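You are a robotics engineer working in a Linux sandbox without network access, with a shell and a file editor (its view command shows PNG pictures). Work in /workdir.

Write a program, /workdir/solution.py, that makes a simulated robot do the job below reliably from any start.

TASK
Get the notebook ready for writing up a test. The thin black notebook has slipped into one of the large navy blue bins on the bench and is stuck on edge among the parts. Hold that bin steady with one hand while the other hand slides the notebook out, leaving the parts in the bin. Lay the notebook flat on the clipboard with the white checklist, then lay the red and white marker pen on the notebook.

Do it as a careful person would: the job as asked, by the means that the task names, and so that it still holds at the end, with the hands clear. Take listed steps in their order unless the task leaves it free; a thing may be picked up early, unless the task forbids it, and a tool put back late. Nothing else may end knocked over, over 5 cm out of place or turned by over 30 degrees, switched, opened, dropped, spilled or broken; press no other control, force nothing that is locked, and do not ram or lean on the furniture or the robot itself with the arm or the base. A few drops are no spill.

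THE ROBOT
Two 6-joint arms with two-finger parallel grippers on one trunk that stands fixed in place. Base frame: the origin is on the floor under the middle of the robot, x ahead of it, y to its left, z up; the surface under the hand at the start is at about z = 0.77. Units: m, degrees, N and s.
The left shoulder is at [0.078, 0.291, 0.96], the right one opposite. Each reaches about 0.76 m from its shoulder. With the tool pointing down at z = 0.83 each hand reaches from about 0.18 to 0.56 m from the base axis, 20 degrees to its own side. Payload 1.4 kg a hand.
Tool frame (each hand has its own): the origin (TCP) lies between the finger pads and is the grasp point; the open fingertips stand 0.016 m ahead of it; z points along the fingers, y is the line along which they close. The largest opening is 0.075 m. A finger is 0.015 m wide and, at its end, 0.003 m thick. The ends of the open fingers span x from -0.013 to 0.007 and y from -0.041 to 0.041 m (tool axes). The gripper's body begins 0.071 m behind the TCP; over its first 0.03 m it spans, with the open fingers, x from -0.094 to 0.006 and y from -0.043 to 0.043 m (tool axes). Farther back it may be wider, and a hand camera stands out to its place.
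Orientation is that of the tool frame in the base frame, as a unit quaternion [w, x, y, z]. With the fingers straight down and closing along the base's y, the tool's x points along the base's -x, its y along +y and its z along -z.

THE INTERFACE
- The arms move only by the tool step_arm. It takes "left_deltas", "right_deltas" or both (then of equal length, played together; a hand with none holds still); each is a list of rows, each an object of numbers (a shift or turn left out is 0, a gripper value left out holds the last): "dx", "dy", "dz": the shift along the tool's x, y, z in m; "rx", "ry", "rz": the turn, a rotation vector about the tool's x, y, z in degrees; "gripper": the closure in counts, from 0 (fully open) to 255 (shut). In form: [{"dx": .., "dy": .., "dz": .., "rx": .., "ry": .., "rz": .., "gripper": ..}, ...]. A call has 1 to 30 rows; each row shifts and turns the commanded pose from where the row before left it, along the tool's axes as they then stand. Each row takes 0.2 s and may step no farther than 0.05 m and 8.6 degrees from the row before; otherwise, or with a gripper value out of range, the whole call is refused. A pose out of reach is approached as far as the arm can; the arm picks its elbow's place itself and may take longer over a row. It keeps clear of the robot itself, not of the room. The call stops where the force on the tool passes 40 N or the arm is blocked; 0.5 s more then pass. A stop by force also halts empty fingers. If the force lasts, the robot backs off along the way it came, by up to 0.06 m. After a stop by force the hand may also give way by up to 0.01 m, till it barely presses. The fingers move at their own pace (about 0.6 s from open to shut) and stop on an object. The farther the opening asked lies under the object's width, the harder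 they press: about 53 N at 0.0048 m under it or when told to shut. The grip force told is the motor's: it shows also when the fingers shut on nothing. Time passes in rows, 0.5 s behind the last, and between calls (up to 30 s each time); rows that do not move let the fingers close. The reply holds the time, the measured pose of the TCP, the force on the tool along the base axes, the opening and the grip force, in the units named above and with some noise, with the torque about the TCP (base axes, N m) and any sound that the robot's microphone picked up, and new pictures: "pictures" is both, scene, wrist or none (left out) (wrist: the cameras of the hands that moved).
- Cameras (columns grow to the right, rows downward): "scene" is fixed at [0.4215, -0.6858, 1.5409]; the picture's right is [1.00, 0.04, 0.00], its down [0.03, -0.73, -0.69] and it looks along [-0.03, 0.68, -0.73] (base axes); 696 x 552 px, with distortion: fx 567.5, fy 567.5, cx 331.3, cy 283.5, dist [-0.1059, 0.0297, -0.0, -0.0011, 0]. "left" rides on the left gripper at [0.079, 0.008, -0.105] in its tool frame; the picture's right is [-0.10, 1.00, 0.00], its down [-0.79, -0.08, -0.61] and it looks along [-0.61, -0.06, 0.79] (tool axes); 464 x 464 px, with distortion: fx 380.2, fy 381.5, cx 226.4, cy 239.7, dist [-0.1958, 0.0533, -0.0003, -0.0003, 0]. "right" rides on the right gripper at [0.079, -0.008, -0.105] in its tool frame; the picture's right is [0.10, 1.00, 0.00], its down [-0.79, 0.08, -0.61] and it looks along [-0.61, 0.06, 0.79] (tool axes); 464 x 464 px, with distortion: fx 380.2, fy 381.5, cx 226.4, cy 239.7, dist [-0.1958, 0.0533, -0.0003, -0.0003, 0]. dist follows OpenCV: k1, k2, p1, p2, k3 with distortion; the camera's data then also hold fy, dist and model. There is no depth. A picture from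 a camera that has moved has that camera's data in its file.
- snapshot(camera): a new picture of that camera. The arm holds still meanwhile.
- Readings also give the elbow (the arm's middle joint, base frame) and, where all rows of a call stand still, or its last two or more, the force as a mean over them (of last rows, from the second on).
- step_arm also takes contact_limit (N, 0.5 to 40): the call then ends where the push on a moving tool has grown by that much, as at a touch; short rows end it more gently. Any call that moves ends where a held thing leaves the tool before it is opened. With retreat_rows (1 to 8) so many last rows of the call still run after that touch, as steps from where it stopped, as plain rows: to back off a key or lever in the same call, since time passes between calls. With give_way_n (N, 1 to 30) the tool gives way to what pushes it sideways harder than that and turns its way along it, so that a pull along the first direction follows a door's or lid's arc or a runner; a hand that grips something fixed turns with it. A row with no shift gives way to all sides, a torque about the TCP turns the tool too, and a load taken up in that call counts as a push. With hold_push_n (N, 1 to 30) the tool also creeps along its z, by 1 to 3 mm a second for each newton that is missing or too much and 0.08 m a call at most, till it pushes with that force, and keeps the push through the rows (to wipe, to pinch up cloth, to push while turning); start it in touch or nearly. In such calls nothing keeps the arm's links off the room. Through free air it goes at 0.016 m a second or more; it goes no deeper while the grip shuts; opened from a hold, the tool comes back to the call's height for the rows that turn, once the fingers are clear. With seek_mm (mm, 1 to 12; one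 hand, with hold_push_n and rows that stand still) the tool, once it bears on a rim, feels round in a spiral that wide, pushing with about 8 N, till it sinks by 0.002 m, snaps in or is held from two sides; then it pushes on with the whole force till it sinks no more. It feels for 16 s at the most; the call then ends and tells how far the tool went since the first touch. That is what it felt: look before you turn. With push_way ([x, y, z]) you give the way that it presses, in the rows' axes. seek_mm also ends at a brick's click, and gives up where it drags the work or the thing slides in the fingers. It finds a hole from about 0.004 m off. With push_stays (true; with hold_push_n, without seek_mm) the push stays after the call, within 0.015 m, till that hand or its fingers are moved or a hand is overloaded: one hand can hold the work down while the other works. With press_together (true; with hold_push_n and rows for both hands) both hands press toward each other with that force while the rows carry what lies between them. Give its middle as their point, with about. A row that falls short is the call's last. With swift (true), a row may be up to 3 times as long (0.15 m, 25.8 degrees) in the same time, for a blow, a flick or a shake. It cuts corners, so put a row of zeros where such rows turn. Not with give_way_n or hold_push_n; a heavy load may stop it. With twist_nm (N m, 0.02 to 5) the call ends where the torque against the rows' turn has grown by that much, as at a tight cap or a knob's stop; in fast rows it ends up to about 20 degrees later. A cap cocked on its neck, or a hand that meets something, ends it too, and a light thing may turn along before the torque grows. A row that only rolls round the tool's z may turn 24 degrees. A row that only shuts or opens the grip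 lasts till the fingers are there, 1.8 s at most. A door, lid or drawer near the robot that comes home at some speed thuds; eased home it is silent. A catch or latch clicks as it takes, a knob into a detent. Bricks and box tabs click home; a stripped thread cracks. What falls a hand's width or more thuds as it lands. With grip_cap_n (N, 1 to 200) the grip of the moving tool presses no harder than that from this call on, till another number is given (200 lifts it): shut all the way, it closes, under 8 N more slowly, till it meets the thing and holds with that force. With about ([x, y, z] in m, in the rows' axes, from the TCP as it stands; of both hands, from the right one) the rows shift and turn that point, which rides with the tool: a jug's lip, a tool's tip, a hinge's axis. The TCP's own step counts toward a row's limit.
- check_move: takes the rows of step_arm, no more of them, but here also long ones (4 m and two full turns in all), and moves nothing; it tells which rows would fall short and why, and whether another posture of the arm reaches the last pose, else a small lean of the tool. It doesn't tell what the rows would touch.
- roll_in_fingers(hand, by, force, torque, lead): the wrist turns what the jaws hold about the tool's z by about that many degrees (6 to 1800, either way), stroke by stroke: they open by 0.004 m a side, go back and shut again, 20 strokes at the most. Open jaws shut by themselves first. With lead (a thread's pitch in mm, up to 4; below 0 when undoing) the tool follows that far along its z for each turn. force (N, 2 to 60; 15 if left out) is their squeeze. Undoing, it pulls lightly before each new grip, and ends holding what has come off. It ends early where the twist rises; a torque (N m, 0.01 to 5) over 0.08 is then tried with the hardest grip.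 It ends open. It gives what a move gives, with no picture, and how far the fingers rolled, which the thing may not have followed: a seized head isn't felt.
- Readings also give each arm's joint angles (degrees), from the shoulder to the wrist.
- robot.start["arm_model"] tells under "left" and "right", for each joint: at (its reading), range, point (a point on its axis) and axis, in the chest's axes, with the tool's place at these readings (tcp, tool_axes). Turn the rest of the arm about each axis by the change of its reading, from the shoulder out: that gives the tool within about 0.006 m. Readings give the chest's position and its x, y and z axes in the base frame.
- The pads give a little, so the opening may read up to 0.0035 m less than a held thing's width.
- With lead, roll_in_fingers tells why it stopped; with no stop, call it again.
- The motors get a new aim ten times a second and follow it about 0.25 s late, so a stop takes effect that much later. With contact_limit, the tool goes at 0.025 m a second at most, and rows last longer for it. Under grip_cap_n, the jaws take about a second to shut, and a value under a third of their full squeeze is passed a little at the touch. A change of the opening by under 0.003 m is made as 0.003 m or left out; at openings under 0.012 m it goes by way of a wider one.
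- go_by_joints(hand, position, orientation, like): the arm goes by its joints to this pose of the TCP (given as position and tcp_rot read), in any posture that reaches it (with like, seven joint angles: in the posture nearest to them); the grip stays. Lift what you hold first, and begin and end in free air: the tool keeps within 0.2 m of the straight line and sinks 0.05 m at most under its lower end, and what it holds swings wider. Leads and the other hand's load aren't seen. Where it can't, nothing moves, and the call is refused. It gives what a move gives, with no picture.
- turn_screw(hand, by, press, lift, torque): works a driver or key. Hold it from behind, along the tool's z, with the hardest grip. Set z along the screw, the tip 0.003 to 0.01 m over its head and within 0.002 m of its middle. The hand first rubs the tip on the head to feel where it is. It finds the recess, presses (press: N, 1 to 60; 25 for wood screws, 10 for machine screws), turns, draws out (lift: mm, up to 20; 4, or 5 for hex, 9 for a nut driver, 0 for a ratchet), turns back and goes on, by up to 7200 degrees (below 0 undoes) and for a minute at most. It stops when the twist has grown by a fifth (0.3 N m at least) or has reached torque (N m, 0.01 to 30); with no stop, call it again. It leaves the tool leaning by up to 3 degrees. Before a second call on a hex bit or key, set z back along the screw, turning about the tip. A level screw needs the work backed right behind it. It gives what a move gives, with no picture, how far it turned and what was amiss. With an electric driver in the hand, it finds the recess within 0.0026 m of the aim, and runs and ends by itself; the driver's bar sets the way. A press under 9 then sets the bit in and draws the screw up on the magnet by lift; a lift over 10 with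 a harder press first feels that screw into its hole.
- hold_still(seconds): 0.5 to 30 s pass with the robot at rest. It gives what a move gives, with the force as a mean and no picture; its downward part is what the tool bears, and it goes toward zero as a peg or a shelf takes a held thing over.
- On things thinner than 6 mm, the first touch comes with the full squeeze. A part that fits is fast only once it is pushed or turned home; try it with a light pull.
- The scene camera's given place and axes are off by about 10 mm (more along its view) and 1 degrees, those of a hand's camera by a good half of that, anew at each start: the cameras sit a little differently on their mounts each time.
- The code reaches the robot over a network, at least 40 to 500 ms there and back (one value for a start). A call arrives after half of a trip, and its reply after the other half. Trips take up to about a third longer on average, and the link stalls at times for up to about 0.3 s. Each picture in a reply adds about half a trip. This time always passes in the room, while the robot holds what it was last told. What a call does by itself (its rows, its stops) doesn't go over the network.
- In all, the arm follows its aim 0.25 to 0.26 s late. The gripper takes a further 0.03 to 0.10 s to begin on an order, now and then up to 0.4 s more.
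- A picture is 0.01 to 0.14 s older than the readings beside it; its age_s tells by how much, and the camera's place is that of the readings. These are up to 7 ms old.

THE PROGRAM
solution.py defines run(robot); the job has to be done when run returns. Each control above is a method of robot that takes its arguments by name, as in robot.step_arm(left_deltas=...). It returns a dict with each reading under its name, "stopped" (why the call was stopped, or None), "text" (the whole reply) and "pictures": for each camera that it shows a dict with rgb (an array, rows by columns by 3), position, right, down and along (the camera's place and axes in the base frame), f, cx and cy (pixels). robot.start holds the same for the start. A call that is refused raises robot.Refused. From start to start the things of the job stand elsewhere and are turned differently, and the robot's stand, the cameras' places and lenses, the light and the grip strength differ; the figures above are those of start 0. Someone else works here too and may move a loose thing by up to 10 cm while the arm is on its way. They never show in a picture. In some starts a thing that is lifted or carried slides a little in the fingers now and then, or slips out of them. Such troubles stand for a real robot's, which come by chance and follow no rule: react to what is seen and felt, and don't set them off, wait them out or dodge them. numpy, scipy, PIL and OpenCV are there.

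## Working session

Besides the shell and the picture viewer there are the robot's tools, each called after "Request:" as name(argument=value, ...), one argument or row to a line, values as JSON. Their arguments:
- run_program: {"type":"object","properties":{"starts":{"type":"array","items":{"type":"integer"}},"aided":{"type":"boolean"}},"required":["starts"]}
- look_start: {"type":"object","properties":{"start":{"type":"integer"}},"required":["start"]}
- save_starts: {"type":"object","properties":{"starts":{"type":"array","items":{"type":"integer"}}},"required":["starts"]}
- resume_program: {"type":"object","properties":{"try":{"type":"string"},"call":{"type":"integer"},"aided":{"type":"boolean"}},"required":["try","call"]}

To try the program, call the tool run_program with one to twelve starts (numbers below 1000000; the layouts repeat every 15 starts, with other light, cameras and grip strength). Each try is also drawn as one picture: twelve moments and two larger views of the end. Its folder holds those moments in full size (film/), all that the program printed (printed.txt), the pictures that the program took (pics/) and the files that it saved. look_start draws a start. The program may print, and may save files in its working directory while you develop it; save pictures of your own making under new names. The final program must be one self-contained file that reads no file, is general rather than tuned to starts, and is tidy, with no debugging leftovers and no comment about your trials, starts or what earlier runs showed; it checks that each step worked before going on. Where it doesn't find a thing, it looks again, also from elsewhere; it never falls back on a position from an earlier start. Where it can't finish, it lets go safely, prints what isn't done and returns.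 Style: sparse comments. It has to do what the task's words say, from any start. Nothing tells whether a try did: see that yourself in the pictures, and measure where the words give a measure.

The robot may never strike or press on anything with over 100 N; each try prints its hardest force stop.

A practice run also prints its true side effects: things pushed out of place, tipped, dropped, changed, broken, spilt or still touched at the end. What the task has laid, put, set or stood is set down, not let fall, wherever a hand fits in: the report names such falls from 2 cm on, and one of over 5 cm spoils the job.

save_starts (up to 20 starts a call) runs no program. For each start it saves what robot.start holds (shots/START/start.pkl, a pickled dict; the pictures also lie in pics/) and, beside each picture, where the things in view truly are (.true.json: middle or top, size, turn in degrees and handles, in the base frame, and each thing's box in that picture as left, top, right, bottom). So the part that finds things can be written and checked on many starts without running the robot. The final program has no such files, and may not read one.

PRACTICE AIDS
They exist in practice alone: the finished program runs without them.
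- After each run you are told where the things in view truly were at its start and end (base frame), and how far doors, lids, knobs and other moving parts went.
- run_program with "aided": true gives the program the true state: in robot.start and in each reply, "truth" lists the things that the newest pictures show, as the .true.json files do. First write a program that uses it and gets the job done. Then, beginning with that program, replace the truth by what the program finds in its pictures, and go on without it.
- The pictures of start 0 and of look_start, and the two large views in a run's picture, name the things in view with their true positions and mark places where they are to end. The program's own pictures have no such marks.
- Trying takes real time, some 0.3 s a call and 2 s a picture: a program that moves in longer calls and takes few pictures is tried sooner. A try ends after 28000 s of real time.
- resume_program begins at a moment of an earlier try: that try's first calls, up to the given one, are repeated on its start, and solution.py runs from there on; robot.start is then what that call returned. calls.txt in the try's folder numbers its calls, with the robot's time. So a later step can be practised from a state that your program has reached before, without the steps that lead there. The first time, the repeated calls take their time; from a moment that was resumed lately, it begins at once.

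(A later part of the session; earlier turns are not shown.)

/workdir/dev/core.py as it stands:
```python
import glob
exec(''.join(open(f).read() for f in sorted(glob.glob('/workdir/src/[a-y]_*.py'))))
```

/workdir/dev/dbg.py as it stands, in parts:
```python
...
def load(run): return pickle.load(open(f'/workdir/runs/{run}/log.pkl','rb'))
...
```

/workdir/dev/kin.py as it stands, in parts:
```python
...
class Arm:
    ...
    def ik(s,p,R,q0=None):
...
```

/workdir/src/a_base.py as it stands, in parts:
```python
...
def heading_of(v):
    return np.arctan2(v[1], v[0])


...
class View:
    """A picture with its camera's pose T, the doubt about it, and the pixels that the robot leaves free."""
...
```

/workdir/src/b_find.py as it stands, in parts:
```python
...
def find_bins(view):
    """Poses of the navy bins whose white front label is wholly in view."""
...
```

```bash
cd /workdir && cat dev/explore_head.py dev/e2.py dev/t11.py dev/dbg.py dev/sheet.py dev/zoom.py dev/t12.py; cat dev/vis.py
```

```text
np.set_printoptions(precision=4,suppress=True,linewidth=170)
def pose(r,h):
    q=r[h+'_tcp_rot']; return np.array(r[h+'_position']),Rot.from_quat([*q[1:],q[0]]).as_matrix()
class X:
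    def __init__(s,robot):
        s.robot=robot; s.log=[robot.start]; s.cmd={h:pose(robot.start,h) for h in('left','right')}
        s.arm={h:Arm(robot.start,h) for h in s.cmd}; s.q={h:s.arm[h].at.copy() for h in s.cmd}
    def go(s,h,p,R,pics='wrist',step=0.03,line=False,grip=None,**kw):
        A=s.arm[h]; p=np.array(p,float); q0=s.q[h]; q1,e=A.ik(p,R,q0)
        if e>1e-3: q1,e=A.ik(p,R,A.at)
        if e>1e-3: print('UNREACH',p,np.degrees(q1),e); return
        p0,R0=s.cmd[h]; rv=Rot.from_matrix(R0.T@R).as_rotvec()
        for n in range(1,90):
            if line: W=[(p0+(p-p0)*i/n,R0@Rot.from_rotvec(rv*i/n).as_matrix()) for i in range(n+1)]
            else: W=[(p0,R0)]+[A.fk(q0+(q1-q0)*i/n) for i in range(1,n)]+[(p,R)]
            D=np.array([np.r_[a[1].T@(b[0]-a[0]),np.degrees(Rot.from_matrix(a[1].T@b[1]).as_rotvec())] for a,b in zip(W,W[1:])])
            if np.linalg.norm(D[:,:3],axis=1).max()<=step and np.linalg.norm(D[:,3:],axis=1).max()<7: break
        rows=[dict(zip(('dx','dy','dz','rx','ry','rz'),map(float,d))) for d in D]
        if grip is not None: rows[0]['gripper']=grip
        while len(rows)>30:
            s.robot.step_arm(**{h+'_deltas':rows[:30]}); rows=rows[30:]
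        r=s.robot.step_arm(**{h+'_deltas':rows},pictures=pics,**kw); s.cmd[h]=(p,R); s.q[h]=q1; r['cmd']=dict(s.cmd); s.log.append(r)
        pm,Rm=pose(r,h)
        print(len(s.log)-1,h,p,'err',pm-p,np.degrees(Rot.from_matrix(Rm@R.T).as_rotvec()).round(1),r['stopped'],r[h+'_contact_force'],r[h+'_joint angles'],r[h+'_grip_width'],r['time_s'],[l for l in r['text'].split('\n') if 'reach' in l or 'sound' in l])
        return r
    def save(s): pickle.dump(s.log,open('log.pkl','wb'))
Y=lambda h:hp(h+90,0)
def run(robot):
    x=X(robot); go=x.go
    U=hp(-26,0); V=hp(64,0); b=np.array([.714,.065,0]); B=lambda u,v,z:b+u*U+v*V+[0,0,z]
    go('right',[.26,-.24,1.0],frame(hp(0,90),Y(0)))
    go('left',[.47,.17,1.03],frame(hp(-20,72),Y(-20)))
    go('left',[.52,.16,0.95],frame(hp(-26,70),Y(-26)))
    go('left',B(-.2,0,.88),frame(hp(-26,75),Y(-26)))
    go('left',B(-.2,0,.88),frame(hp(-26,75),Y(-26)),grip=100)
    go('left',B(-.2,0,.88),frame(hp(-26,75),Y(-26)),grip=180)
    go('left',B(-.2,0,.88),frame(hp(-26,75),Y(-26)),grip=255)
    go('left',B(-.16,.056,.93),frame(hp(-26,50),Y(-26)),grip=0)
    go('left',B(-.11,.056,.925),frame(hp(-26,40),Y(-26)))
    go('left',B(-.07,.056,.905),frame(hp(-26,40),Y(-26)),line=True)
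    go('left',B(-.17,.056,.96),frame(hp(-26,50),Y(-26)),line=True)
    go('left',B(-.25,.0,.86),frame(hp(-26,85),Y(-26)))
    go('left',B(-.25,.0,.86),frame(hp(-26,85),Y(-66)))
    go('left',B(-.25,.0,.88),frame(hp(-26,85),Y(10)))
    go('left',B(-.25,-.15,.92),frame(hp(-40,75),Y(-30)))
    go('left',B(-.22,-.33,.87),frame(hp(-56,70),Y(-30)))
    go('left',[.35,.3,1.0],frame(hp(0,90),Y(0)))
    go('right',[.38,-.10,0.98],frame(hp(0,90),Y(0)))
    go('right',[.45,-.06,0.99],frame(hp(20,72),Y(10)))
    go('right',[.50,-.02,.95],frame(hp(30,70),Y(10)))
    n=unit([.52,.48,.707]); y=unit([.847,-.396,-.354]); xx=np.cross(y,n); c=np.array([.687,.088,.836])
    for ang,sg in ((40,1),(25,1)):
        a=np.radians(ang); z=np.cos(a)*y-np.sin(a)*xx; p=c+0.032*xx-0.056*y
        for back in (.13,.07,.13):
            go('right',p-back*z,frame(z,sg*n),pics='both' if back<.1 else 'wrist')
    go('right',[.38,-.10,0.98],frame(hp(0,90),Y(0)))
    go('right',[.33,-.17,.93],frame(hp(-26,75),Y(-26)))
    go('right',[.33,-.17,.90],frame(hp(64,45),[0,0,1]),pics='both')
    go('right',[.33,-.19,.85],frame(hp(64,20),[0,0,1]),pics='both')
    x.save()
from dbg import *
from vis import *
from kin import Arm
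import itertools
D=pickle.load(open('cal.pkl','rb'))
def basis(A,q,par):
    p,R,P,Ax=A.fk(q,True)
    J=np.vstack([np.cross(Ax,p-P).T,Ax.T])
    com=[(P[1]+P[2])/2,(P[2]+P[3])/2,P[3],P[4],(P[5]+p)/2]; mass=[1.47,.98,.46,.4,.7]
    tau=np.array([sum(m*np.cross(c-P[j],[0,0,-9.81])@Ax[j] for k,(c,m) in enumerate(zip(com,mass)) if k+1>=j) for j in range(6)])
    j1,j2,sag,sagw,play,harm,lt,lr,tt,tr,bt,br,nt,nr=par
    cols=[J*np.r_[[j1]*3,[j2]*3],J*tau*np.r_[0,sag,sag,[sagw]*3],J*np.tanh(tau/.15)*play,J*np.sin(q)*harm,J*np.cos(q)*harm]
    Rl=np.eye(3)
    for i in range(7):
        o=P[i] if i<6 else p
        B=np.eye(6); B[:3,3:]=np.cross(np.eye(3),p-o).T
        s=np.r_[[bt]*3,[br]*3] if i==0 else np.r_[[tt]*3,[tr]*3] if i==6 else np.r_[[lt]*3,[lr]*3]
        cols.append(B@np.kron(np.eye(2),Rl)*s)
        if i<6: Rl=Rl@turn(A.ax[i]*(q[i]-A.at[i]))
    return np.hstack(cols),np.diag(np.r_[[nt]*3,[nr]*3]**2)
G_=[]
for run,h in itertools.product(('003_start4','004_start1','005_start6','005_start9','005_start12'),('left','right')):
    S=[d for d in D if d['run']==run and d['h']==h and d['q']>.72 and d['n']>60 and not(run!='003_start4' and d['i'] in(5,6,7))]; A=Arm(S[0]['model'],h); rows=[]
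    for d in S:
        q=np.radians(np.array(d['j'])[[0,1,3,4,5,6]]); T=d['cam']@inv(d['m']); y=offset(T,d['Tr'])
        G=np.eye(6); G[:3,3:]=np.cross(np.eye(3),d['cam'][:3,3]-T[:3,3]).T
        rows.append((q,y,np.linalg.inv(G.T@d['H']@G+np.eye(6)*1e2),d['i']))
    G_.append((A,rows,run,h))
def nll(par,show=False):
    tot=0
    for A,rows,run,h in G_:
        B=[basis(A,r[0],par) for r in rows]; X=np.vstack([b[0] for b in B]); y=np.concatenate([r[1] for r in rows]); K=X@X.T
        for i,r in enumerate(rows): K[6*i:6*i+6,6*i:6*i+6]+=r[2]+B[i][1]
        tot+=y@np.linalg.solve(K,y)+np.linalg.slogdet(K)[1]
        if show and run!='003_start4':
            tr=np.repeat([r[3] in(0,2,3,8,11,19,21,22) for r in rows],6); e=(y[~tr]-K[~tr][:,tr]@np.linalg.solve(K[tr][:,tr],y[tr])).reshape(-1,6)
            print(run,h,' '.join(f"{r[3]}:{(x[:3]*1e3).round().astype(int)}/{np.degrees(np.linalg.norm(x[3:])):.1f}" for r,x in zip([r for r in rows if r[3] not in(0,2,3,8,11,19,21,22)],e) if r[3] in(4,12,15,16,28,29,30)))
    return tot
par=np.array([.015,.035,.002,.01,.005,.005,.0015,.004,.005,.01,.005,.01,.001,.003]); best=nll(par)
for it in range(3):
    for i in range(len(par)):
        for f in (1.6,1/1.6):
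            q=par.copy(); q[i]*=f; e=nll(q)
            if e<best: best,par=e,q; break
print(par,best); nll(par,True)
import pickle,cv2,numpy as np,sys
from sheet import sheet
np.set_printoptions(precision=4,suppress=True,linewidth=170)
def load(run): return pickle.load(open(f'/workdir/runs/{run}/log.pkl','rb'))
def overlay(M,view,things,txt='',k=1):
    im=(255*(np.clip(view.rgb[:,:,::-1],0,255)/255.)**0.75).astype(np.uint8); im=np.ascontiguousarray(im)
    im[view.free<.5]=im[view.free<.5]//2+np.uint8([0,40,40])
    im=cv2.resize(im,None,fx=k,fy=k,interpolation=cv2.INTER_CUBIC)
    o,P,n,bn=M.visible_edges(view,things); uv=view.project(P)
    if len(P):
      miss,found=M.match_edges(view,uv,n,bn,2)
      for p,m,f in zip(uv,miss,found): cv2.circle(im,tuple((((p+.5)*k-.5)*16).astype(int)),20,(0,255,0) if f and abs(m)<1.2 else (0,0,255),-1,cv2.LINE_AA,4)
    cv2.putText(im,txt,(5,20),0,.6,(0,0,255),2); return im
import pickle,sys,cv2,numpy as np
def sheet(ims,out='/workdir/v/a.png',cols=3,scale=1):
    h=max(i.shape[0] for i in ims); w=max(i.shape[1] for i in ims)
    ims=[cv2.copyMakeBorder(i,0,h-i.shape[0],0,w-i.shape[1],0) for i in ims]
    while len(ims)%cols: ims.append(np.zeros_like(ims[0]))
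    S=np.vstack([np.hstack(ims[i:i+cols]) for i in range(0,len(ims),cols)])
    cv2.imwrite(out,cv2.resize(S,None,fx=scale,fy=scale,interpolation=cv2.INTER_AREA if scale<1 else cv2.INTER_CUBIC))
if __name__=='__main__':
    L=pickle.load(open(sys.argv[1]+'/log.pkl','rb')); ims=[]
    for a in sys.argv[4:]:
        i=int(a[:-1]); c={'l':'left','r':'right','s':'scene'}[a[-1]]
        im=L[i]['pictures'][c]['rgb'][:,:,::-1]; im=(255*(im/255.)**0.75).astype(np.uint8); cv2.putText(im,a,(5,20),0,.7,(0,0,255),2); ims.append(im)
    sheet(ims,cols=int(sys.argv[2]),scale=float(sys.argv[3]))
import pickle,sys,cv2,numpy as np
from sheet import sheet
def zoom(im,x0,y0,w,h,k,grid=True,gamma=0.7):
    c=(255*(im[y0:y0+h,x0:x0+w]/255.)**gamma).astype(np.uint8)
    c=cv2.resize(c,None,fx=k,fy=k,interpolation=cv2.INTER_CUBIC)
    if grid:
        for x in range((x0+19)//20*20,x0+w,20): cv2.line(c,(int((x-x0+.5)*k),0),(int((x-x0+.5)*k),8),(0,0,255)); cv2.putText(c,str(x),(int((x-x0)*k)-10,20),0,.4,(0,0,255))
        for y in range((y0+19)//20*20,y0+h,20): cv2.line(c,(0,int((y-y0+.5)*k)),(8,int((y-y0+.5)*k)),(0,0,255)); cv2.putText(c,str(y),(10,int((y-y0)*k)+5),0,.4,(0,0,255))
    return c
from dbg import *
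from core import *
import json,time
for s in range(15):
    d=pickle.load(open(f'../shots/{s}/start.pkl','rb')); v=View(d['pictures']['scene']); t0=time.time()
    m=[t for t in json.load(open(f'../shots/{s}/pics/000_scene.true.json'))['things'] if t['name']=='marker pen'][0]
    r=find_row(v); k=find_marker(v,.779); c,cv_=find_clipboard(v); c2=find_clipboard(View(d['pictures']['right']))
    f=lambda T,p,a: None if T is None else (((T[:2,3]-p[:2])*1000).round().astype(int).tolist(),round((heading_of(T[:3,0])/DEG-a+180)%360-180))
    print(s,'row',r[0][:2].round(2),round(heading_of(r[1])/DEG),round(r[2],2),'mk',f(k,m['centre'],m['yaw']),'clip',f(c,[.355,-.168],-26),round(cv_,2),c2 and (f(c2[0],[.355,-.168],-26),round(float(c2[1]),2)),'flat',find_flat_book(v) is not None,round(time.time()-t0,1))
import cv2
import numpy as np
from scipy.spatial.transform import Rotation as Rot

TABLE = 0.77
UP = np.array([0.0, 0.0, 1.0])
BIN_L, BIN_W, BIN_H, BIN_LIP, BIN_SLOPE, BIN_WALL = 0.2, 0.115, 0.1, 0.044, 0.038, 0.003
BOOK = np.array([0.105, 0.148, 0.013])
NONE, NAVY, WHITE, BLACK, HIDDEN = range(5)


def unit(v):
    v = np.asarray(v, float)
    return v / np.linalg.norm(v, axis=-1, keepdims=True)


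def turn(v):
    return Rot.from_rotvec(v).as_matrix()


def rotvec(R):
    return Rot.from_matrix(R).as_rotvec()


def pose(p=(0, 0, 0), R=np.eye(3)):
    T = np.eye(4)
    T[:3, :3], T[:3, 3] = R, p
    return T


def inv(T):
    return pose(-T[:3, :3].T @ T[:3, 3], T[:3, :3].T)


def apply(T, P):
    return np.asarray(P) @ T[:3, :3].T + T[:3, 3]


def nudge(T, d):
    """T shifted by d[:3] and turned about its own origin by d[3:], both in base axes."""
    return pose(T[:3, 3] + d[:3], turn(d[3:]) @ T[:3, :3])


def offset(T, T0):
    return np.r_[T[:3, 3] - T0[:3, 3], rotvec(T[:3, :3] @ T0[:3, :3].T)]


def sample(image, uv):
    shape = uv.shape[:-1]
    flat = np.clip(uv.reshape(-1, 2), -5, 5000).astype(np.float32)
    flat = np.vstack([flat, np.zeros((1024 - len(flat) % 1024, 2), np.float32)]).reshape(-1, 1024, 2)
    out = cv2.remap(image, flat, None, cv2.INTER_LINEAR)
    return out.reshape(-1, *image.shape[2:])[:int(np.prod(shape))].reshape(*shape, *image.shape[2:])


class View:
    def __init__(self, pic):
        self.T = pose(pic['position'], Rot.from_matrix(np.c_[pic['right'], pic['down'], pic['along']]).as_matrix())
        self.f = np.array([pic['f'], pic.get('fy', pic['f'])])
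        self.c = np.array([pic['cx'], pic['cy']])
        self.dist = np.array(pic.get('dist', np.zeros(5)), float)
        self.rgb = cv2.GaussianBlur(pic['rgb'].astype(np.float32), (0, 0), 0.7)
        r, g, b = cv2.split(self.rgb)
        self.navy = np.clip((b - g - 0.7 * np.abs(g - r)) / (b + 15) / 0.3, 0, 1)
        self.light = np.log(np.minimum(r, g) + 25)
        self.free = np.zeros(r.shape, np.float32)
        self.free[3:-3, 3:-3] = 1

    def pixel(self, Q):
        z = np.maximum(Q[..., 2], 1e-3)
        x, y = np.clip(Q[..., 0] / z, -1.2, 1.2), np.clip(Q[..., 1] / z, -1.2, 1.2)
        k1, k2, p1, p2, k3 = self.dist
        r2 = x * x + y * y
        k = 1 + r2 * (k1 + r2 * (k2 + r2 * k3))
        xy = np.stack([x * k + 2 * p1 * x * y + p2 * (r2 + 2 * x * x), y * k + 2 * p2 * x * y + p1 * (r2 + 2 * y * y)], -1)
        return xy * self.f + self.c

    def project(self, P, T=None):
        T = self.T if T is None else T
        return self.pixel((np.asarray(P) - T[:3, 3]) @ T[:3, :3])

    def rays(self, uv):
        uv = np.asarray(uv, float)
        q = np.concatenate([(uv - self.c) / self.f, np.ones_like(uv[..., :1])], -1)
        for _ in range(12):
            q[..., :2] += (uv - self.pixel(q)) / self.f
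        return unit(q) @ self.T[:3, :3].T

    def on_level(self, uv, z):
        d = self.rays(uv)
        return self.T[:3, 3] + d * ((z - self.T[2, 3]) / np.minimum(d[..., 2:], -1e-3))


class Shape:
    """Flat convex faces, each with a colour, and points along their edges."""

    def __init__(self, faces, spacing=0.008):
        self.faces = [(np.array(f, float), colour) for f, colour in faces]
        seen, points, tangents = set(), [], []
        for f, colour in self.faces:
            for a, b in zip(f, np.roll(f, -1, 0)):
                key = tuple(np.round(a + b, 5))
                n = int(np.linalg.norm(b - a) / spacing)
                if colour != HIDDEN and key not in seen and n:
                    seen.add(key)
                    points += [a + (b - a) * (i + 0.5) / n for i in range(n)]
                    tangents += [unit(b - a)] * n
        self.points, self.tangents = np.array(points), np.array(tangents)

    def cast(self, T, origin, rays):
        origin, rays = apply(inv(T), origin), rays @ T[:3, :3]
        depth, colour = np.full(len(rays), 9.0), np.full(len(rays), NONE)
        for f, c in self.faces:
            sides = np.roll(f, -1, 0) - f
            normal = np.cross(sides[0], sides[1])
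            t = (f[0] - origin) @ normal / (rays @ normal + 1e-15)
            inward = np.cross(normal, sides)
            hit = ((origin + rays * t[:, None]) @ inward.T >= (f * inward).sum(1)).all(1) & (t > 0) & (t < depth)
            depth[hit], colour[hit] = t[hit], c
        return depth, colour


def box_faces(lo, hi, colours):
    faces = []
    for axis in range(3):
        for side, end in enumerate((lo, hi)):
            quad = [np.roll([end[axis], (lo, hi)[i][(axis + 1) % 3], (lo, hi)[j][(axis + 2) % 3]], axis)
                    for i, j in ((0, 0), (1, 0), (1, 1), (0, 1))]
            faces.append((quad, colours[2 * axis + side]))
    return faces


def bin_shape():
    """Origin under the middle of the bin, x from its low front to its back."""
    l, w, t, foot = BIN_L / 2, BIN_W / 2, BIN_WALL, 0.003
    outline = [(-l, foot), (l, foot), (l, BIN_H), (-l + BIN_SLOPE, BIN_H), (-l, BIN_LIP)]
    faces = [([(x, y, z) for x, z in outline], NAVY) for y in (-w, t - w, w - t, w)]
    for y in (-w, w - t):
        faces += [([(a[0], y, a[1]), (b[0], y, b[1]), (b[0], y + t, b[1]), (a[0], y + t, a[1])], NAVY)
                  for a, b in (outline[2:4], outline[3:5])]
    faces += box_faces((-l, -w, foot), (t - l, w, BIN_LIP), [NAVY] * 6)
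    faces += box_faces((l - t, -w, foot), (l, w, BIN_H), [NAVY] * 6)
    faces.append(([(-l, -w, 0.004), (l, -w, 0.004), (l, w, 0.004), (-l, w, 0.004)], HIDDEN))
    faces.append(([(-l - 5e-4, y, z) for y, z in ((-0.029, 0.008), (0.029, 0.008), (0.029, 0.035), (-0.029, 0.035))], WHITE))
    return Shape(faces)


BIN_SHAPE = bin_shape()


def visible_edges(view, things):
    """Edge points that part two colours in this view: thing, point, pixel normal, and whether navy tells them apart."""
    owner = np.concatenate([np.full(len(s.points), i) for i, (s, _) in enumerate(things)])
    P = np.vstack([apply(T, s.points) for s, T in things])
    D = np.vstack([s.tangents @ T[:3, :3].T for s, T in things])
    uv = view.project(P)
    keep = sample(view.free, uv) > 0.99
    owner, P, D, uv = owner[keep], P[keep], D[keep], uv[keep]
    along = unit(view.project(P + 1e-3 * D) - uv + 1e-9)
    normal = along[:, ::-1] * [1, -1]
    rays = view.rays(np.vstack([uv + 0.3 * normal, uv - 0.3 * normal]))
    depth, colour = np.full(len(rays), 9.0), np.full(len(rays), NONE)
    for s, T in things:
        d, c = s.cast(T, view.T[:3, 3], rays)
        colour, depth = np.where(d < depth, c, colour), np.minimum(d, depth)
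    a, b = colour.reshape(2, -1)
    nearest = depth.reshape(2, -1).min(0)
    keep = (a != b) & (a != HIDDEN) & (b != HIDDEN) & (np.abs(nearest - np.linalg.norm(P - view.T[:3, 3], axis=1)) < 0.004)
    by_navy = (a == NAVY) | (b == NAVY)
    keep &= by_navy | (a == BLACK) | (b == BLACK)
    sign = np.where(np.where(by_navy, a == NAVY, b == BLACK), 1.0, -1.0)
    return owner[keep], P[keep], (normal * sign[:, None])[keep], by_navy[keep]


def match_edges(view, uv, normal, by_navy, reach):
    steps = np.arange(-reach - 1.5, reach + 1.6, 0.5)
    at = uv[:, None] + steps[:, None] * normal[:, None]
    profile = np.where(by_navy[:, None], sample(view.navy, at), sample(view.light, at))
    free = sample(view.free, at) > 0.99
    rise = (profile[:, 4:] - profile[:, :-4]) * (free[:, 4:] & free[:, :-4])
    steps = steps[2:-2]
    k = np.clip((np.minimum(rise, 0.5 + 0.1 * rise) * np.exp(-0.5 * (steps / reach) ** 2)).argmax(1), 1, len(steps) - 2)
    i = np.arange(len(uv))
    for _ in range(3):
        k = np.clip(k + np.stack([rise[i, k - 1], rise[i, k], rise[i, k + 1]]).argmax(0) - 1, 1, len(steps) - 2)
    a, b, c = rise[i, k - 1], rise[i, k], rise[i, k + 1]
    return steps[k] + np.clip(0.25 * (a - c) / (a - 2 * b + c - 1e-9), -0.5, 0.5), (b > 0.15) & (b >= a) & (b >= c)


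def edge_rows(view, things, reach):
    """Pixel misfits of the edges, with their weights and their slopes over a nudge of each point's owner and of the camera."""
    owner, P, normal, by_navy = visible_edges(view, things)
    uv = view.project(P)
    miss, found = match_edges(view, uv, normal, by_navy, reach)
    slope = np.stack([((view.project(P + 1e-5 * e) - uv) * normal).sum(1) / 1e-5 for e in np.eye(3)], 1)
    return owner, P, slope, miss, found


def coarse_align(view, things, span):
    """Turns the camera so that the edges of the things fall on edges of the picture."""
    _, P, normal, by_navy = visible_edges(view, things)
    pick = np.linspace(0, len(P) - 1, min(len(P), 250)).astype(int)
    P, normal, by_navy = P[pick], normal[pick], by_navy[pick]
    grads = []
    for image in (view.navy, view.light):
        g = np.dstack(np.gradient(cv2.GaussianBlur(image, (0, 0), 1.5))[::-1])
        g = g / (np.linalg.norm(g, axis=2, keepdims=True) + 0.03) * view.free[..., None]
        grads.append(cv2.GaussianBlur(g, (0, 0), 2.5))
    grads = np.dstack(grads).astype(np.float32)
    weight = np.hstack([normal * by_navy[:, None], normal * ~by_navy[:, None]])
    Q = apply(inv(view.T), P)
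    pivot = np.median(Q, 0)
    rng = np.random.default_rng(0)
    sigma = np.r_[0.01, 0.01, 0.01, span, span, span]
    best, spread = np.zeros((1, 6)), 1.0
    for n in (3000, 800, 600, 400, 400):
        d = np.vstack([best, best[rng.integers(len(best), size=n)] + spread * sigma * rng.normal(size=(n, 6))])
        moved = (Q[None] - d[:, None, :3]) @ turn(d[:, 3:])
        score = (sample(grads, view.pixel(moved)) * weight).sum(2).mean(1) - 0.002 * ((d / sigma) ** 2).sum(1)
        best, spread = d[np.argsort(-score)[:12]], spread * 0.45
    view.T = view.T @ pose(best[0, :3], turn(best[0, 3:]))


def fit_camera(view, things, sigma, span=0.0):
    T0 = view.T
    if span:
        coarse_align(view, things, span)
    for reach in (10, 7, 5, 3, 3, 2):
        _, P, slope, miss, found = edge_rows(view, things, reach)
        J = -np.hstack([slope, np.cross(P - view.T[:3, 3], slope)])
        d = np.zeros(6)
        for _ in range(4):
            w = found / (1 + ((miss - J @ d) / (0.25 * reach)) ** 2) / 1.5 ** 2
            H = J.T @ (J * w[:, None])
            d = np.linalg.solve(H + np.diag(sigma ** -2.0), J.T @ (w * miss) - offset(view.T, T0) / sigma ** 2)
        view.T = nudge(view.T, d)
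    return H, np.mean(found & (np.abs(miss) < 1.2)), len(miss)


def book_shape():
    x, y, z = BOOK / 2
    cover = 0.0013
    return Shape(box_faces((-x, -y, z - cover), (x, y, z), [BLACK] * 6) + box_faces((-x, -y, -z), (x, y, cover - z), [BLACK] * 6)
                 + box_faces((0.001 - x, 0.001 - y, cover - z), (x - 0.001, y - 0.001, z - cover), [WHITE] * 6)[:4], 0.004)


BOOK_SHAPE = book_shape()
FINGER = np.array([[-0.0533, 0, -0.05], [-0.016, 0, 0.006], [-0.004, 0, 0.016], [0.0037, 0.002, 0.016], [0.006, 0.006, -0.0165], [0.006, 0.018, -0.045]])


def fit_mount(view, mount, brightest):
    """The camera's place on the hand, from the outline of the open fingers."""
    P, D = [], []
    for a, b, n in zip(FINGER, FINGER[1:], (14, 6, 3, 10, 10)):
        for side in (1, -1):
            P += [(a + (b - a) * (i + 0.5) / n + [0, 0.0375, 0]) * [1, side, 1] for i in range(n)]
            D += [unit(b - a) * [side, 1, side]] * n
    P, D = np.array(P), np.array(D)
    import copy
    v = copy.copy(view)
    v.light, v.T = brightest / 100, mount
    v.free = np.ones_like(brightest)
    sigma = np.r_[[0.005] * 3, [0.007] * 3]
    for reach in (45, 30, 20, 12, 6, 4, 2):
        uv = v.project(P)
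        normal = unit(v.project(P + 1e-3 * D) - uv)[:, ::-1] * [1, -1]
        miss, found = match_edges(v, uv, normal, np.zeros(len(P), bool), reach)
        slope = np.stack([((v.project(P + 1e-5 * e) - uv) * normal).sum(1) / 1e-5 for e in np.eye(3)], 1)
        J = -np.hstack([slope, np.cross(P - v.T[:3, 3], slope)])
        d = np.zeros(6)
        for _ in range(5):
            w = found / (1 + ((miss - J @ d) / (0.3 * reach)) ** 2) / 1.5 ** 2
            d = np.linalg.solve(J.T @ (J * w[:, None]) + np.diag(sigma ** -2.0), J.T @ (w * miss) - offset(v.T, mount) / sigma ** 2)
        v.T = nudge(v.T, d)
    return v.T, np.mean(found & (np.abs(miss) < 1.2))


def mask_hand(view, mount, width):
    solid = np.zeros(view.free.shape, np.uint8)
    finger = np.vstack([FINGER, [[0.006, 0.024, -0.071], [-0.08, 0, -0.071]]]) + [0, width / 2, 0]
    for side in (1, -1):
        cv2.fillConvexPoly(solid, cv2.convexHull(view.project(finger * [1, side, 1], mount).astype(np.int32)), 1)
    slide = view.project([(0.007, y, -0.056) for y in np.linspace(-0.06, 0.06, 9)], mount)
    cv2.fillPoly(solid, [np.vstack([slide, slide[::-1] + [0, 500]]).astype(np.int32)], 1)
    view.free[cv2.dilate(solid, np.ones((7, 7))) > 0] = 0
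```

View /workdir/start0/pics/000_scene.png

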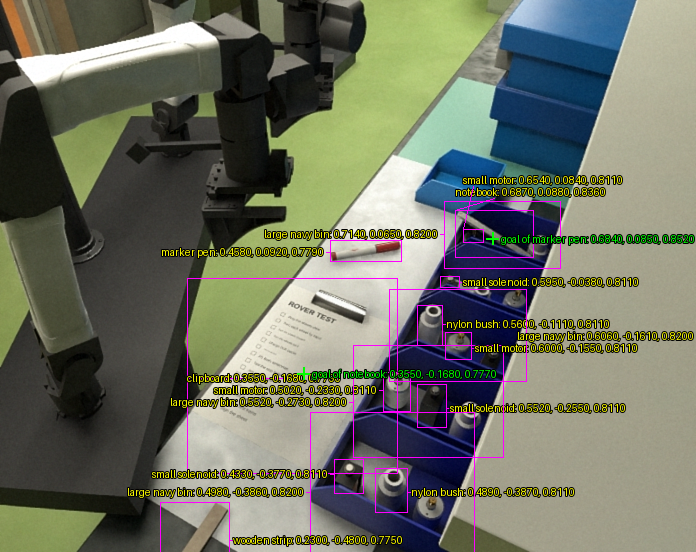

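```bash
cd /workdir && python3 dev/sheet.py runs/005_start6 4 0.8 2l 3l 8l 10l 19r 21r 22r 25r 27r 28r 12l 16l
```

```text
(no output)
```

View /workdir/v/a.png

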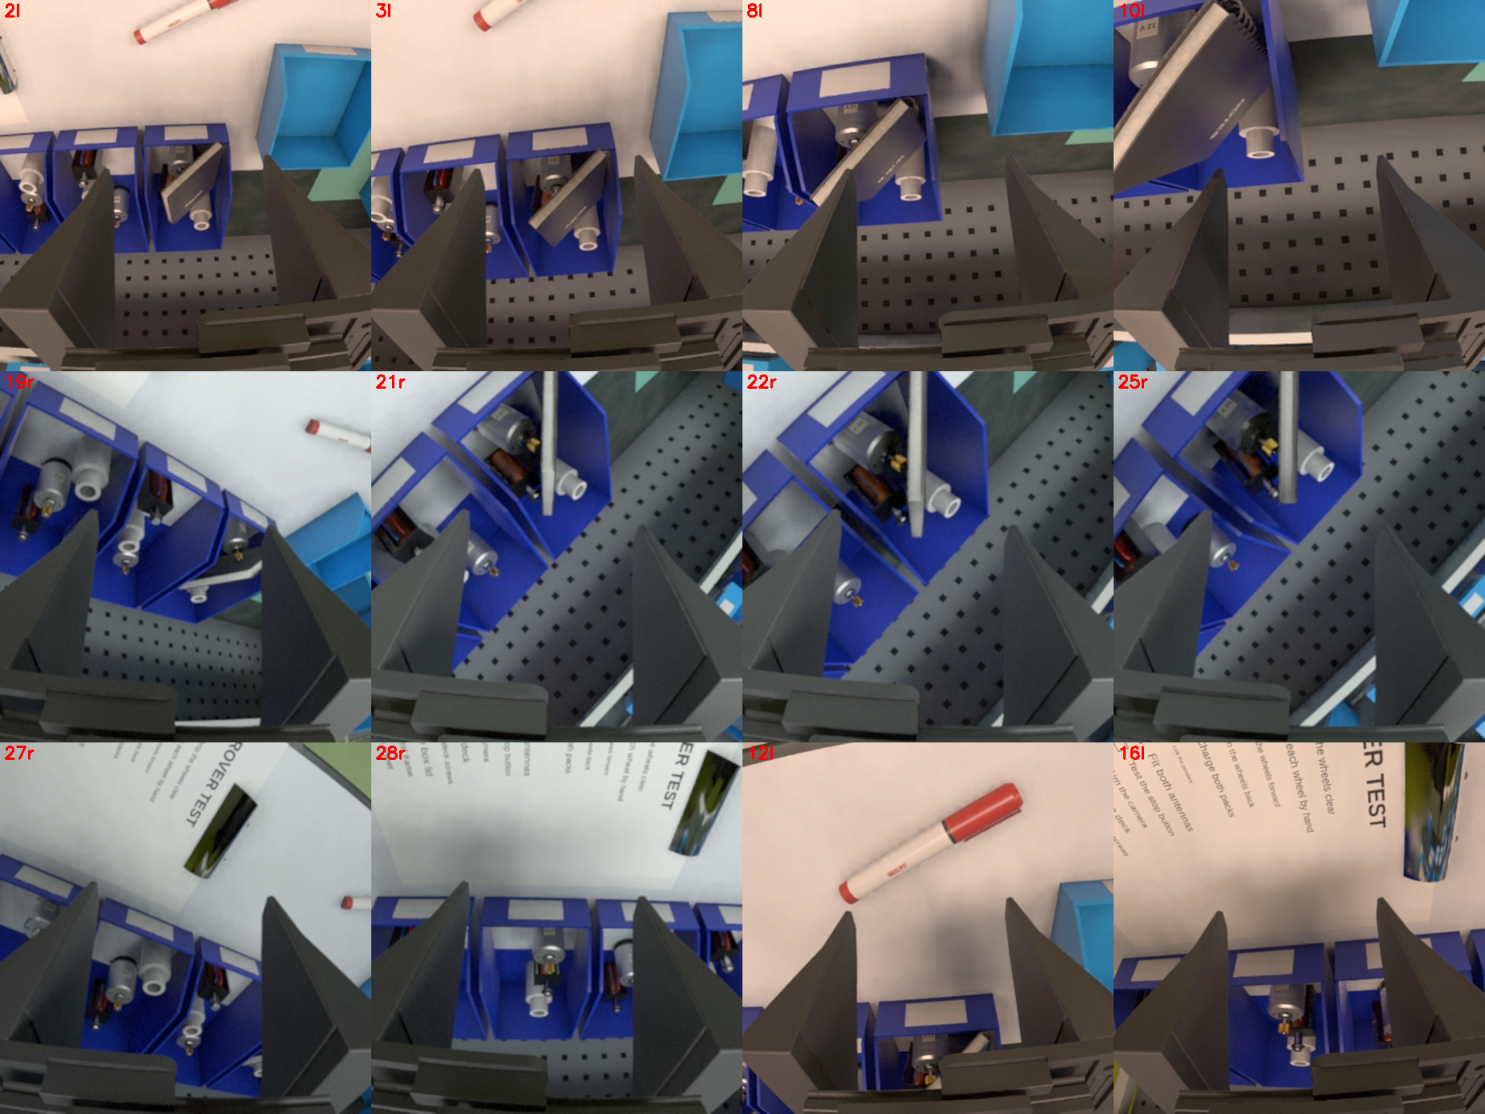

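```bash
cd /workdir/dev && cat > t13.py <<'E'
from dbg import *
from kin import *
for run in ('004_start1','005_start6','005_start9','005_start12'):
  L=load(run)
  for h in('left','right'):
    A=Arm(L[0],h); prev=A.at.copy(); rows=[]
    for i,r in enumerate(L[1:],1):
        qr=np.radians(np.array(r[h+'_joint angles'])[[0,1,3,4,5,6]])
        t=r[h+'_tcp_rot']; q,e=A.ik(np.array(r[h+'_position']),Rot.from_quat([*t[1:],t[0]]).as_matrix(),qr)
        c,e=A.ik(*r['cmd'][h],qr)
        if np.abs(q-prev).max()>0.01: rows.append(np.r_[i,np.degrees(q-prev),np.degrees(c-q),np.degrees(q-qr)])
        prev=q
    rows=np.array(rows)
    print(run,h,'q-qr',np.abs(rows[:,13:]).max(0).round(2))
    if run=='005_start6': print(rows[:,:13].round(2))
    for j in range(6):
        p=rows[rows[:,1+j]>.5,7+j]; n=rows[rows[:,1+j]<-.5,7+j]
        print(f'  j{j}: +{p.mean():.2f}±{p.std():.2f} {n.mean():.2f}±{n.std():.2f}',end='')
    print()
E
python3 t13.py
```

```text
004_start1 left q-qr [0.08 0.13 0.32 0.24 0.13 0.08]
  j0: +0.25±0.11 -0.12±0.15  j1: +0.60±0.29 -0.94±0.22  j2: +0.68±0.39 -0.42±0.66  j3: +0.37±0.47 -0.30±0.47  j4: +0.09±0.21 -0.19±0.16  j5: +0.28±0.15 -0.36±0.10
004_start1 right q-qr [0.08 0.24 0.56 0.35 0.09 0.16]
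  j0: +0.16±0.13 -0.12±0.07  j1: +0.91±0.41 -0.63±0.47  j2: +0.16±0.39 -0.76±1.16  j3: +0.06±0.37 -0.28±0.41  j4: +0.50±0.12 -0.37±0.22  j5: +0.28±0.14 -0.27±0.19
005_start6 left q-qr [0.06 0.09 0.24 0.24 0.14 0.1 ]
[[  2.    -5.84  28.24 -39.37  -6.7    0.02 -25.6   -0.27   0.72  -0.59   0.31  -0.28  -0.27]
 [  3.    -1.01   7.45   6.15 -15.5   -2.45  -6.33  -0.18   0.83  -0.1   -0.16  -0.27  -0.42]
 [  4.     0.4   10.34  -2.47  -2.96   0.38  -0.19   0.05   1.35  -1.25   0.48   0.29   0.13]
 [  8.    -7.05 -11.81  17.71 -28.5   -7.44  -3.85  -0.1   -1.1    0.84  -0.85  -0.33  -0.02]
 [  9.     0.4    2.8    0.3  -14.04  -1.48   2.16   0.27   0.6   -0.29  -0.58  -0.27   0.29]
 [ 10.     1.16  11.21 -15.43   3.03   0.28   0.66   0.23   0.9   -0.66   0.52   0.3    0.38]
 [ 11.    -1.94 -17.2   13.67  14.87   0.44  -3.06  -0.05  -0.85   0.21   0.37   0.2   -0.04]
 [ 12.     6.88  13.36  -8.48  28.23   9.6    3.22   0.32   0.73  -0.63   0.42   0.25   0.34]
 [ 13.     3.42  -2.18   6.15  -2.75   0.55 -35.98   0.15  -0.86   0.09   0.03  -0.02  -0.33]
 [ 14.    -6.23   1.13  -8.68   6.67  -0.34  68.61  -0.12   0.3    0.13  -0.2   -0.24   0.37]
 [ 15.    20.8  -10.12   9.76  -8.4   -0.44 -18.39   0.1   -1.04   0.5   -0.52  -0.11  -0.32]
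 [ 16.    17.66  17.95 -21.22  -3.04   0.18  16.25   0.1    1.1   -1.22   0.33  -0.18   0.1 ]
 [ 17.   -52.07 -40.97  36.35  24.67   1.2  -20.69  -0.15  -0.33  -0.04   0.49  -0.12  -0.37]]
  j0: +0.18±0.08 -0.15±0.07  j1: +0.82±0.30 -0.83±0.27  j2: +0.25±0.33 -0.70±0.46  j3: +0.32±0.27 -0.12±0.46  j4: +0.04±0.15 -0.29±0.03  j5: +0.29±0.10 -0.25±0.15
005_start6 right q-qr [0.11 0.11 0.28 0.26 0.1  0.16]
[[  1.   -27.77 -16.43  23.41  -6.63  -0.1  -27.25   0.04  -0.55   0.56  -0.42  -0.25  -0.19]
 [ 18.    14.87  37.23 -42.85   4.96   0.01  14.41   0.16   0.52  -0.28   0.    -0.26   0.39]
 [ 19.     2.11   3.95  -9.04 -11.76   2.71  -7.97   0.22   0.09   0.32  -1.     0.4   -0.47]
 [ 20.     0.15  19.01 -23.96   2.76  -2.18  -0.26   0.05   0.46  -0.53  -0.67  -0.47  -0.4 ]
 [ 21.     5.85 -18.52  46.76 -54.08  14.65  65.39   0.22  -1.19   1.19  -1.15   0.41   0.23]
 [ 22.    -1.45  10.77 -10.75  -0.54  -0.6   -0.66  -0.13   0.42  -0.07  -1.33  -0.29  -0.4 ]
 [ 23.     1.52 -11.03  11.05  -0.6    0.61   0.61   0.16  -0.93   0.89  -0.03   0.4    0.28]
 [ 24.     8.81   3.57  -3.46   2.29  21.17   6.87   0.09   0.76  -0.87   0.48   0.43   0.28]
 [ 25.    -3.72  10.23  -9.69  -1.61  -1.92  -2.76  -0.1    0.89  -1.13  -0.31  -0.38  -0.39]
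 [ 26.     3.72  -8.76   8.48   1.38   1.87   2.72   0.1   -0.7    0.3    0.74   0.48   0.32]
 [ 27.   -16.46  -7.37  -9.95  62.28 -36.07 -62.83  -0.36  -1.36   0.29  -0.13  -0.49  -0.72]
 [ 28.    -3.17 -30.    49.34 -29.61  10.88  20.96  -0.2   -0.73   0.6   -0.21   0.35   0.36]
 [ 29.   -24.65  -5.45  27.7  -37.49 -49.85 -13.78  -0.22  -0.22   0.27  -0.25  -0.54  -0.77]
 [ 30.   -12.95  22.04  14.37 -47.17 -26.56   0.55  -0.06   0.23  -0.05   0.61  -0.54  -0.43]]
  j0: +0.16±0.05 -0.15±0.12  j1: +0.48±0.26 -0.81±0.36  j2: +0.54±0.38 -0.33±0.51  j3: +0.09±0.49 -0.46±0.58  j4: +0.41±0.04 -0.45±0.09  j5: +0.20±0.26 -0.49±0.20
005_start9 left q-qr [0.1  0.16 0.34 0.28 0.13 0.12]
  j0: +0.20±0.10 -0.18±0.06  j1: +0.87±0.42 -0.77±0.24  j2: +0.26±0.20 -0.98±0.82  j3: +0.66±0.46 -0.10±0.49  j4: +0.16±0.18 -0.20±0.11  j5: +0.28±0.18 -0.30±0.11
005_start9 right q-qr [0.07 0.22 0.27 0.24 0.12 0.11]
  j0: +0.15±0.11 -0.13±0.15  j1: +0.77±0.38 -0.70±0.26  j2: +0.60±0.42 -0.45±0.93  j3: +0.80±1.15 -0.25±0.67  j4: +0.42±0.12 -0.33±0.10  j5: +0.31±0.11 -0.04±0.17
005_start12 left q-qr [0.07 0.25 0.4  0.26 0.12 0.12]
  j0: +0.29±0.08 -0.14±0.19  j1: +0.81±0.30 -0.66±0.25  j2: +-0.01±0.22 -0.67±0.51  j3: +0.43±0.24 -0.07±0.23  j4: +0.17±0.12 -0.22±0.11  j5: +0.37±0.12 -0.05±0.25
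005_start12 right q-qr [0.13 0.16 0.25 0.28 0.11 0.13]
  j0: +0.20±0.05 -0.32±0.14  j1: +0.38±0.94 -0.52±0.40  j2: +0.18±0.23 -0.15±1.04  j3: +-0.19±0.84 -0.30±0.30  j4: +0.37±0.10 -0.62±0.17  j5: +0.16±0.22 -0.49±0.12
```

```bash
cd /workdir/dev && cat > t14.py <<'E'
from dbg import *
from core import *
import time
L=load('005_start6')
m=L[0]['arm_model']['left']; print({k:m[k] for k in m})
print(L[3]['text'][:1500])
for run in ('005_start6','005_start9','005_start12','004_start1'):
  L=load(run)
  for i,h in ((2,'left'),(3,'left'),(19,'right'),(28,'right')):
    v=View(L[i]['pictures'][h]); t0=time.time()
    B=find_bins(v); print(run,i,[(T[:2,3].round(3).tolist(),round(heading_of(T[:3,0])/DEG)) for T in B],round(time.time()-t0,2))
E
python3 t14.py
```

```text
{'at': [23.67, 3.47, 0.0, 90.59, 85.34, 89.55, 23.57], 'range': [[-148.0, 173.0], [-88.0, 118.0], [0.0, 0.0], [2.0, 175.0], [-88.0, 88.0], [2.0, 178.0], [-118.0, 118.0]], 'point': [[0.06, 0.3, -0.0409], [0.0783, 0.2919, 0.0], [0.0783, 0.2919, 0.0], [0.093, 0.2855, 0.2635], [0.3207, 0.1857, 0.306], [0.3576, 0.1695, 0.2324], [0.3216, 0.185, 0.1967]], 'axis': [[0.0, 0.0, -1.0], [0.4015, 0.9158, 0.0], [0.0, 0.0, 0.0], [0.4015, 0.9158, 0.0], [0.4015, 0.9158, 0.0], [0.9158, -0.4015, 0.0105], [-0.0065, 0.0115, 0.9999]], 'slides': [False, False, False, False, False, False, False], 'tcp': [0.2785, 0.1836, 0.0655], 'tool_axes': [[-1.0, 0.0018, -0.0065], [0.0018, 0.9999, -0.0115], [0.0065, -0.0115, -0.9999]]}
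time_s: 5.1
left_position: [0.5187, 0.1593, 0.956]
left_tcp_rot: [0.174, 0.219, 0.959, -0.038]
left_contact_force: [-3.5, 0.0, 0.3]
left_ft_torque: [0.04, 0.05, 0.04]
left_grip_width: 0.075
left_grip_force: 0.0
left_joint angles: [16.8, 39.2, 0.0, 57.3, 63.2, 87.1, -8.4]
left_elbow: [0.239, 0.2459, 1.1651]
right_position: [0.2609, -0.2406, 1.0005]
right_tcp_rot: [-0.003, 0.003, 1.0, -0.003]
right_contact_force: [2.7, 1.1, 2.1]
right_ft_torque: [-0.03, 0.05, -0.06]
right_grip_width: 0.075
right_grip_force: 0.0
right_joint angles: [13.8, -3.9, 0.0, 103.8, 80.6, 90.3, 14.1]
right_elbow: [0.0621, -0.3, 1.2231]
left joints allow a turn about the tool's z of: [110.0, -130.0]
chest position: [0.0001, 0.0, 0.96]
chest axes: [[1.0, 0.0, 0.0], [0.0, 1.0, 0.0], [0.0, 0.0, 1.0]]
005_start6 2 [] 0.0
005_start6 3 [([0.747, 0.05], -25), ([0.692, -0.072], -24)] 0.0
005_start6 19 [([0.601, -0.168], -22), ([0.646, -0.055], -22)] 0.0
005_start6 28 [([0.546, -0.268], -19)] 0.0
005_start9 2 [([0.723, 0.07], -25), ([0.669, -0.044], -25)] 0.0
005_start9 3 [([0.721, 0.065], -25), ([0.668, -0.048], -25)] 0.0
005_start9 19 [([0.633, -0.141], -30), ([0.705, -0.019], -30)] 0.0
005_start9 28 [([0.583, -0.283], -34)] 0.0
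005_start12 2 [([0.656, -0.063], -32), ([0.724, 0.047], -32)] 0.0
005_start12 3 [([0.722, 0.046], -33), ([0.652, -0.063], -33)] 0.0
005_start12 19 [([0.593, -0.17], -24), ([0.642, -0.062], -24)] 0.0
005_start12 28 [([0.489, -0.394], -23), ([0.539, -0.279], -24)] 0.0
004_start1 2 [([0.724, 0.087], -19), ([0.683, -0.033], -19)] 0.0
004_start1 3 [([0.722, 0.081], -19), ([0.681, -0.04], -19)] 0.0
004_start1 19 [([0.602, -0.15], -30), ([0.668, -0.035], -30)] 0.0
004_start1 28 [([0.476, -0.381], -33), ([0.544, -0.278], -33)] 0.0
```

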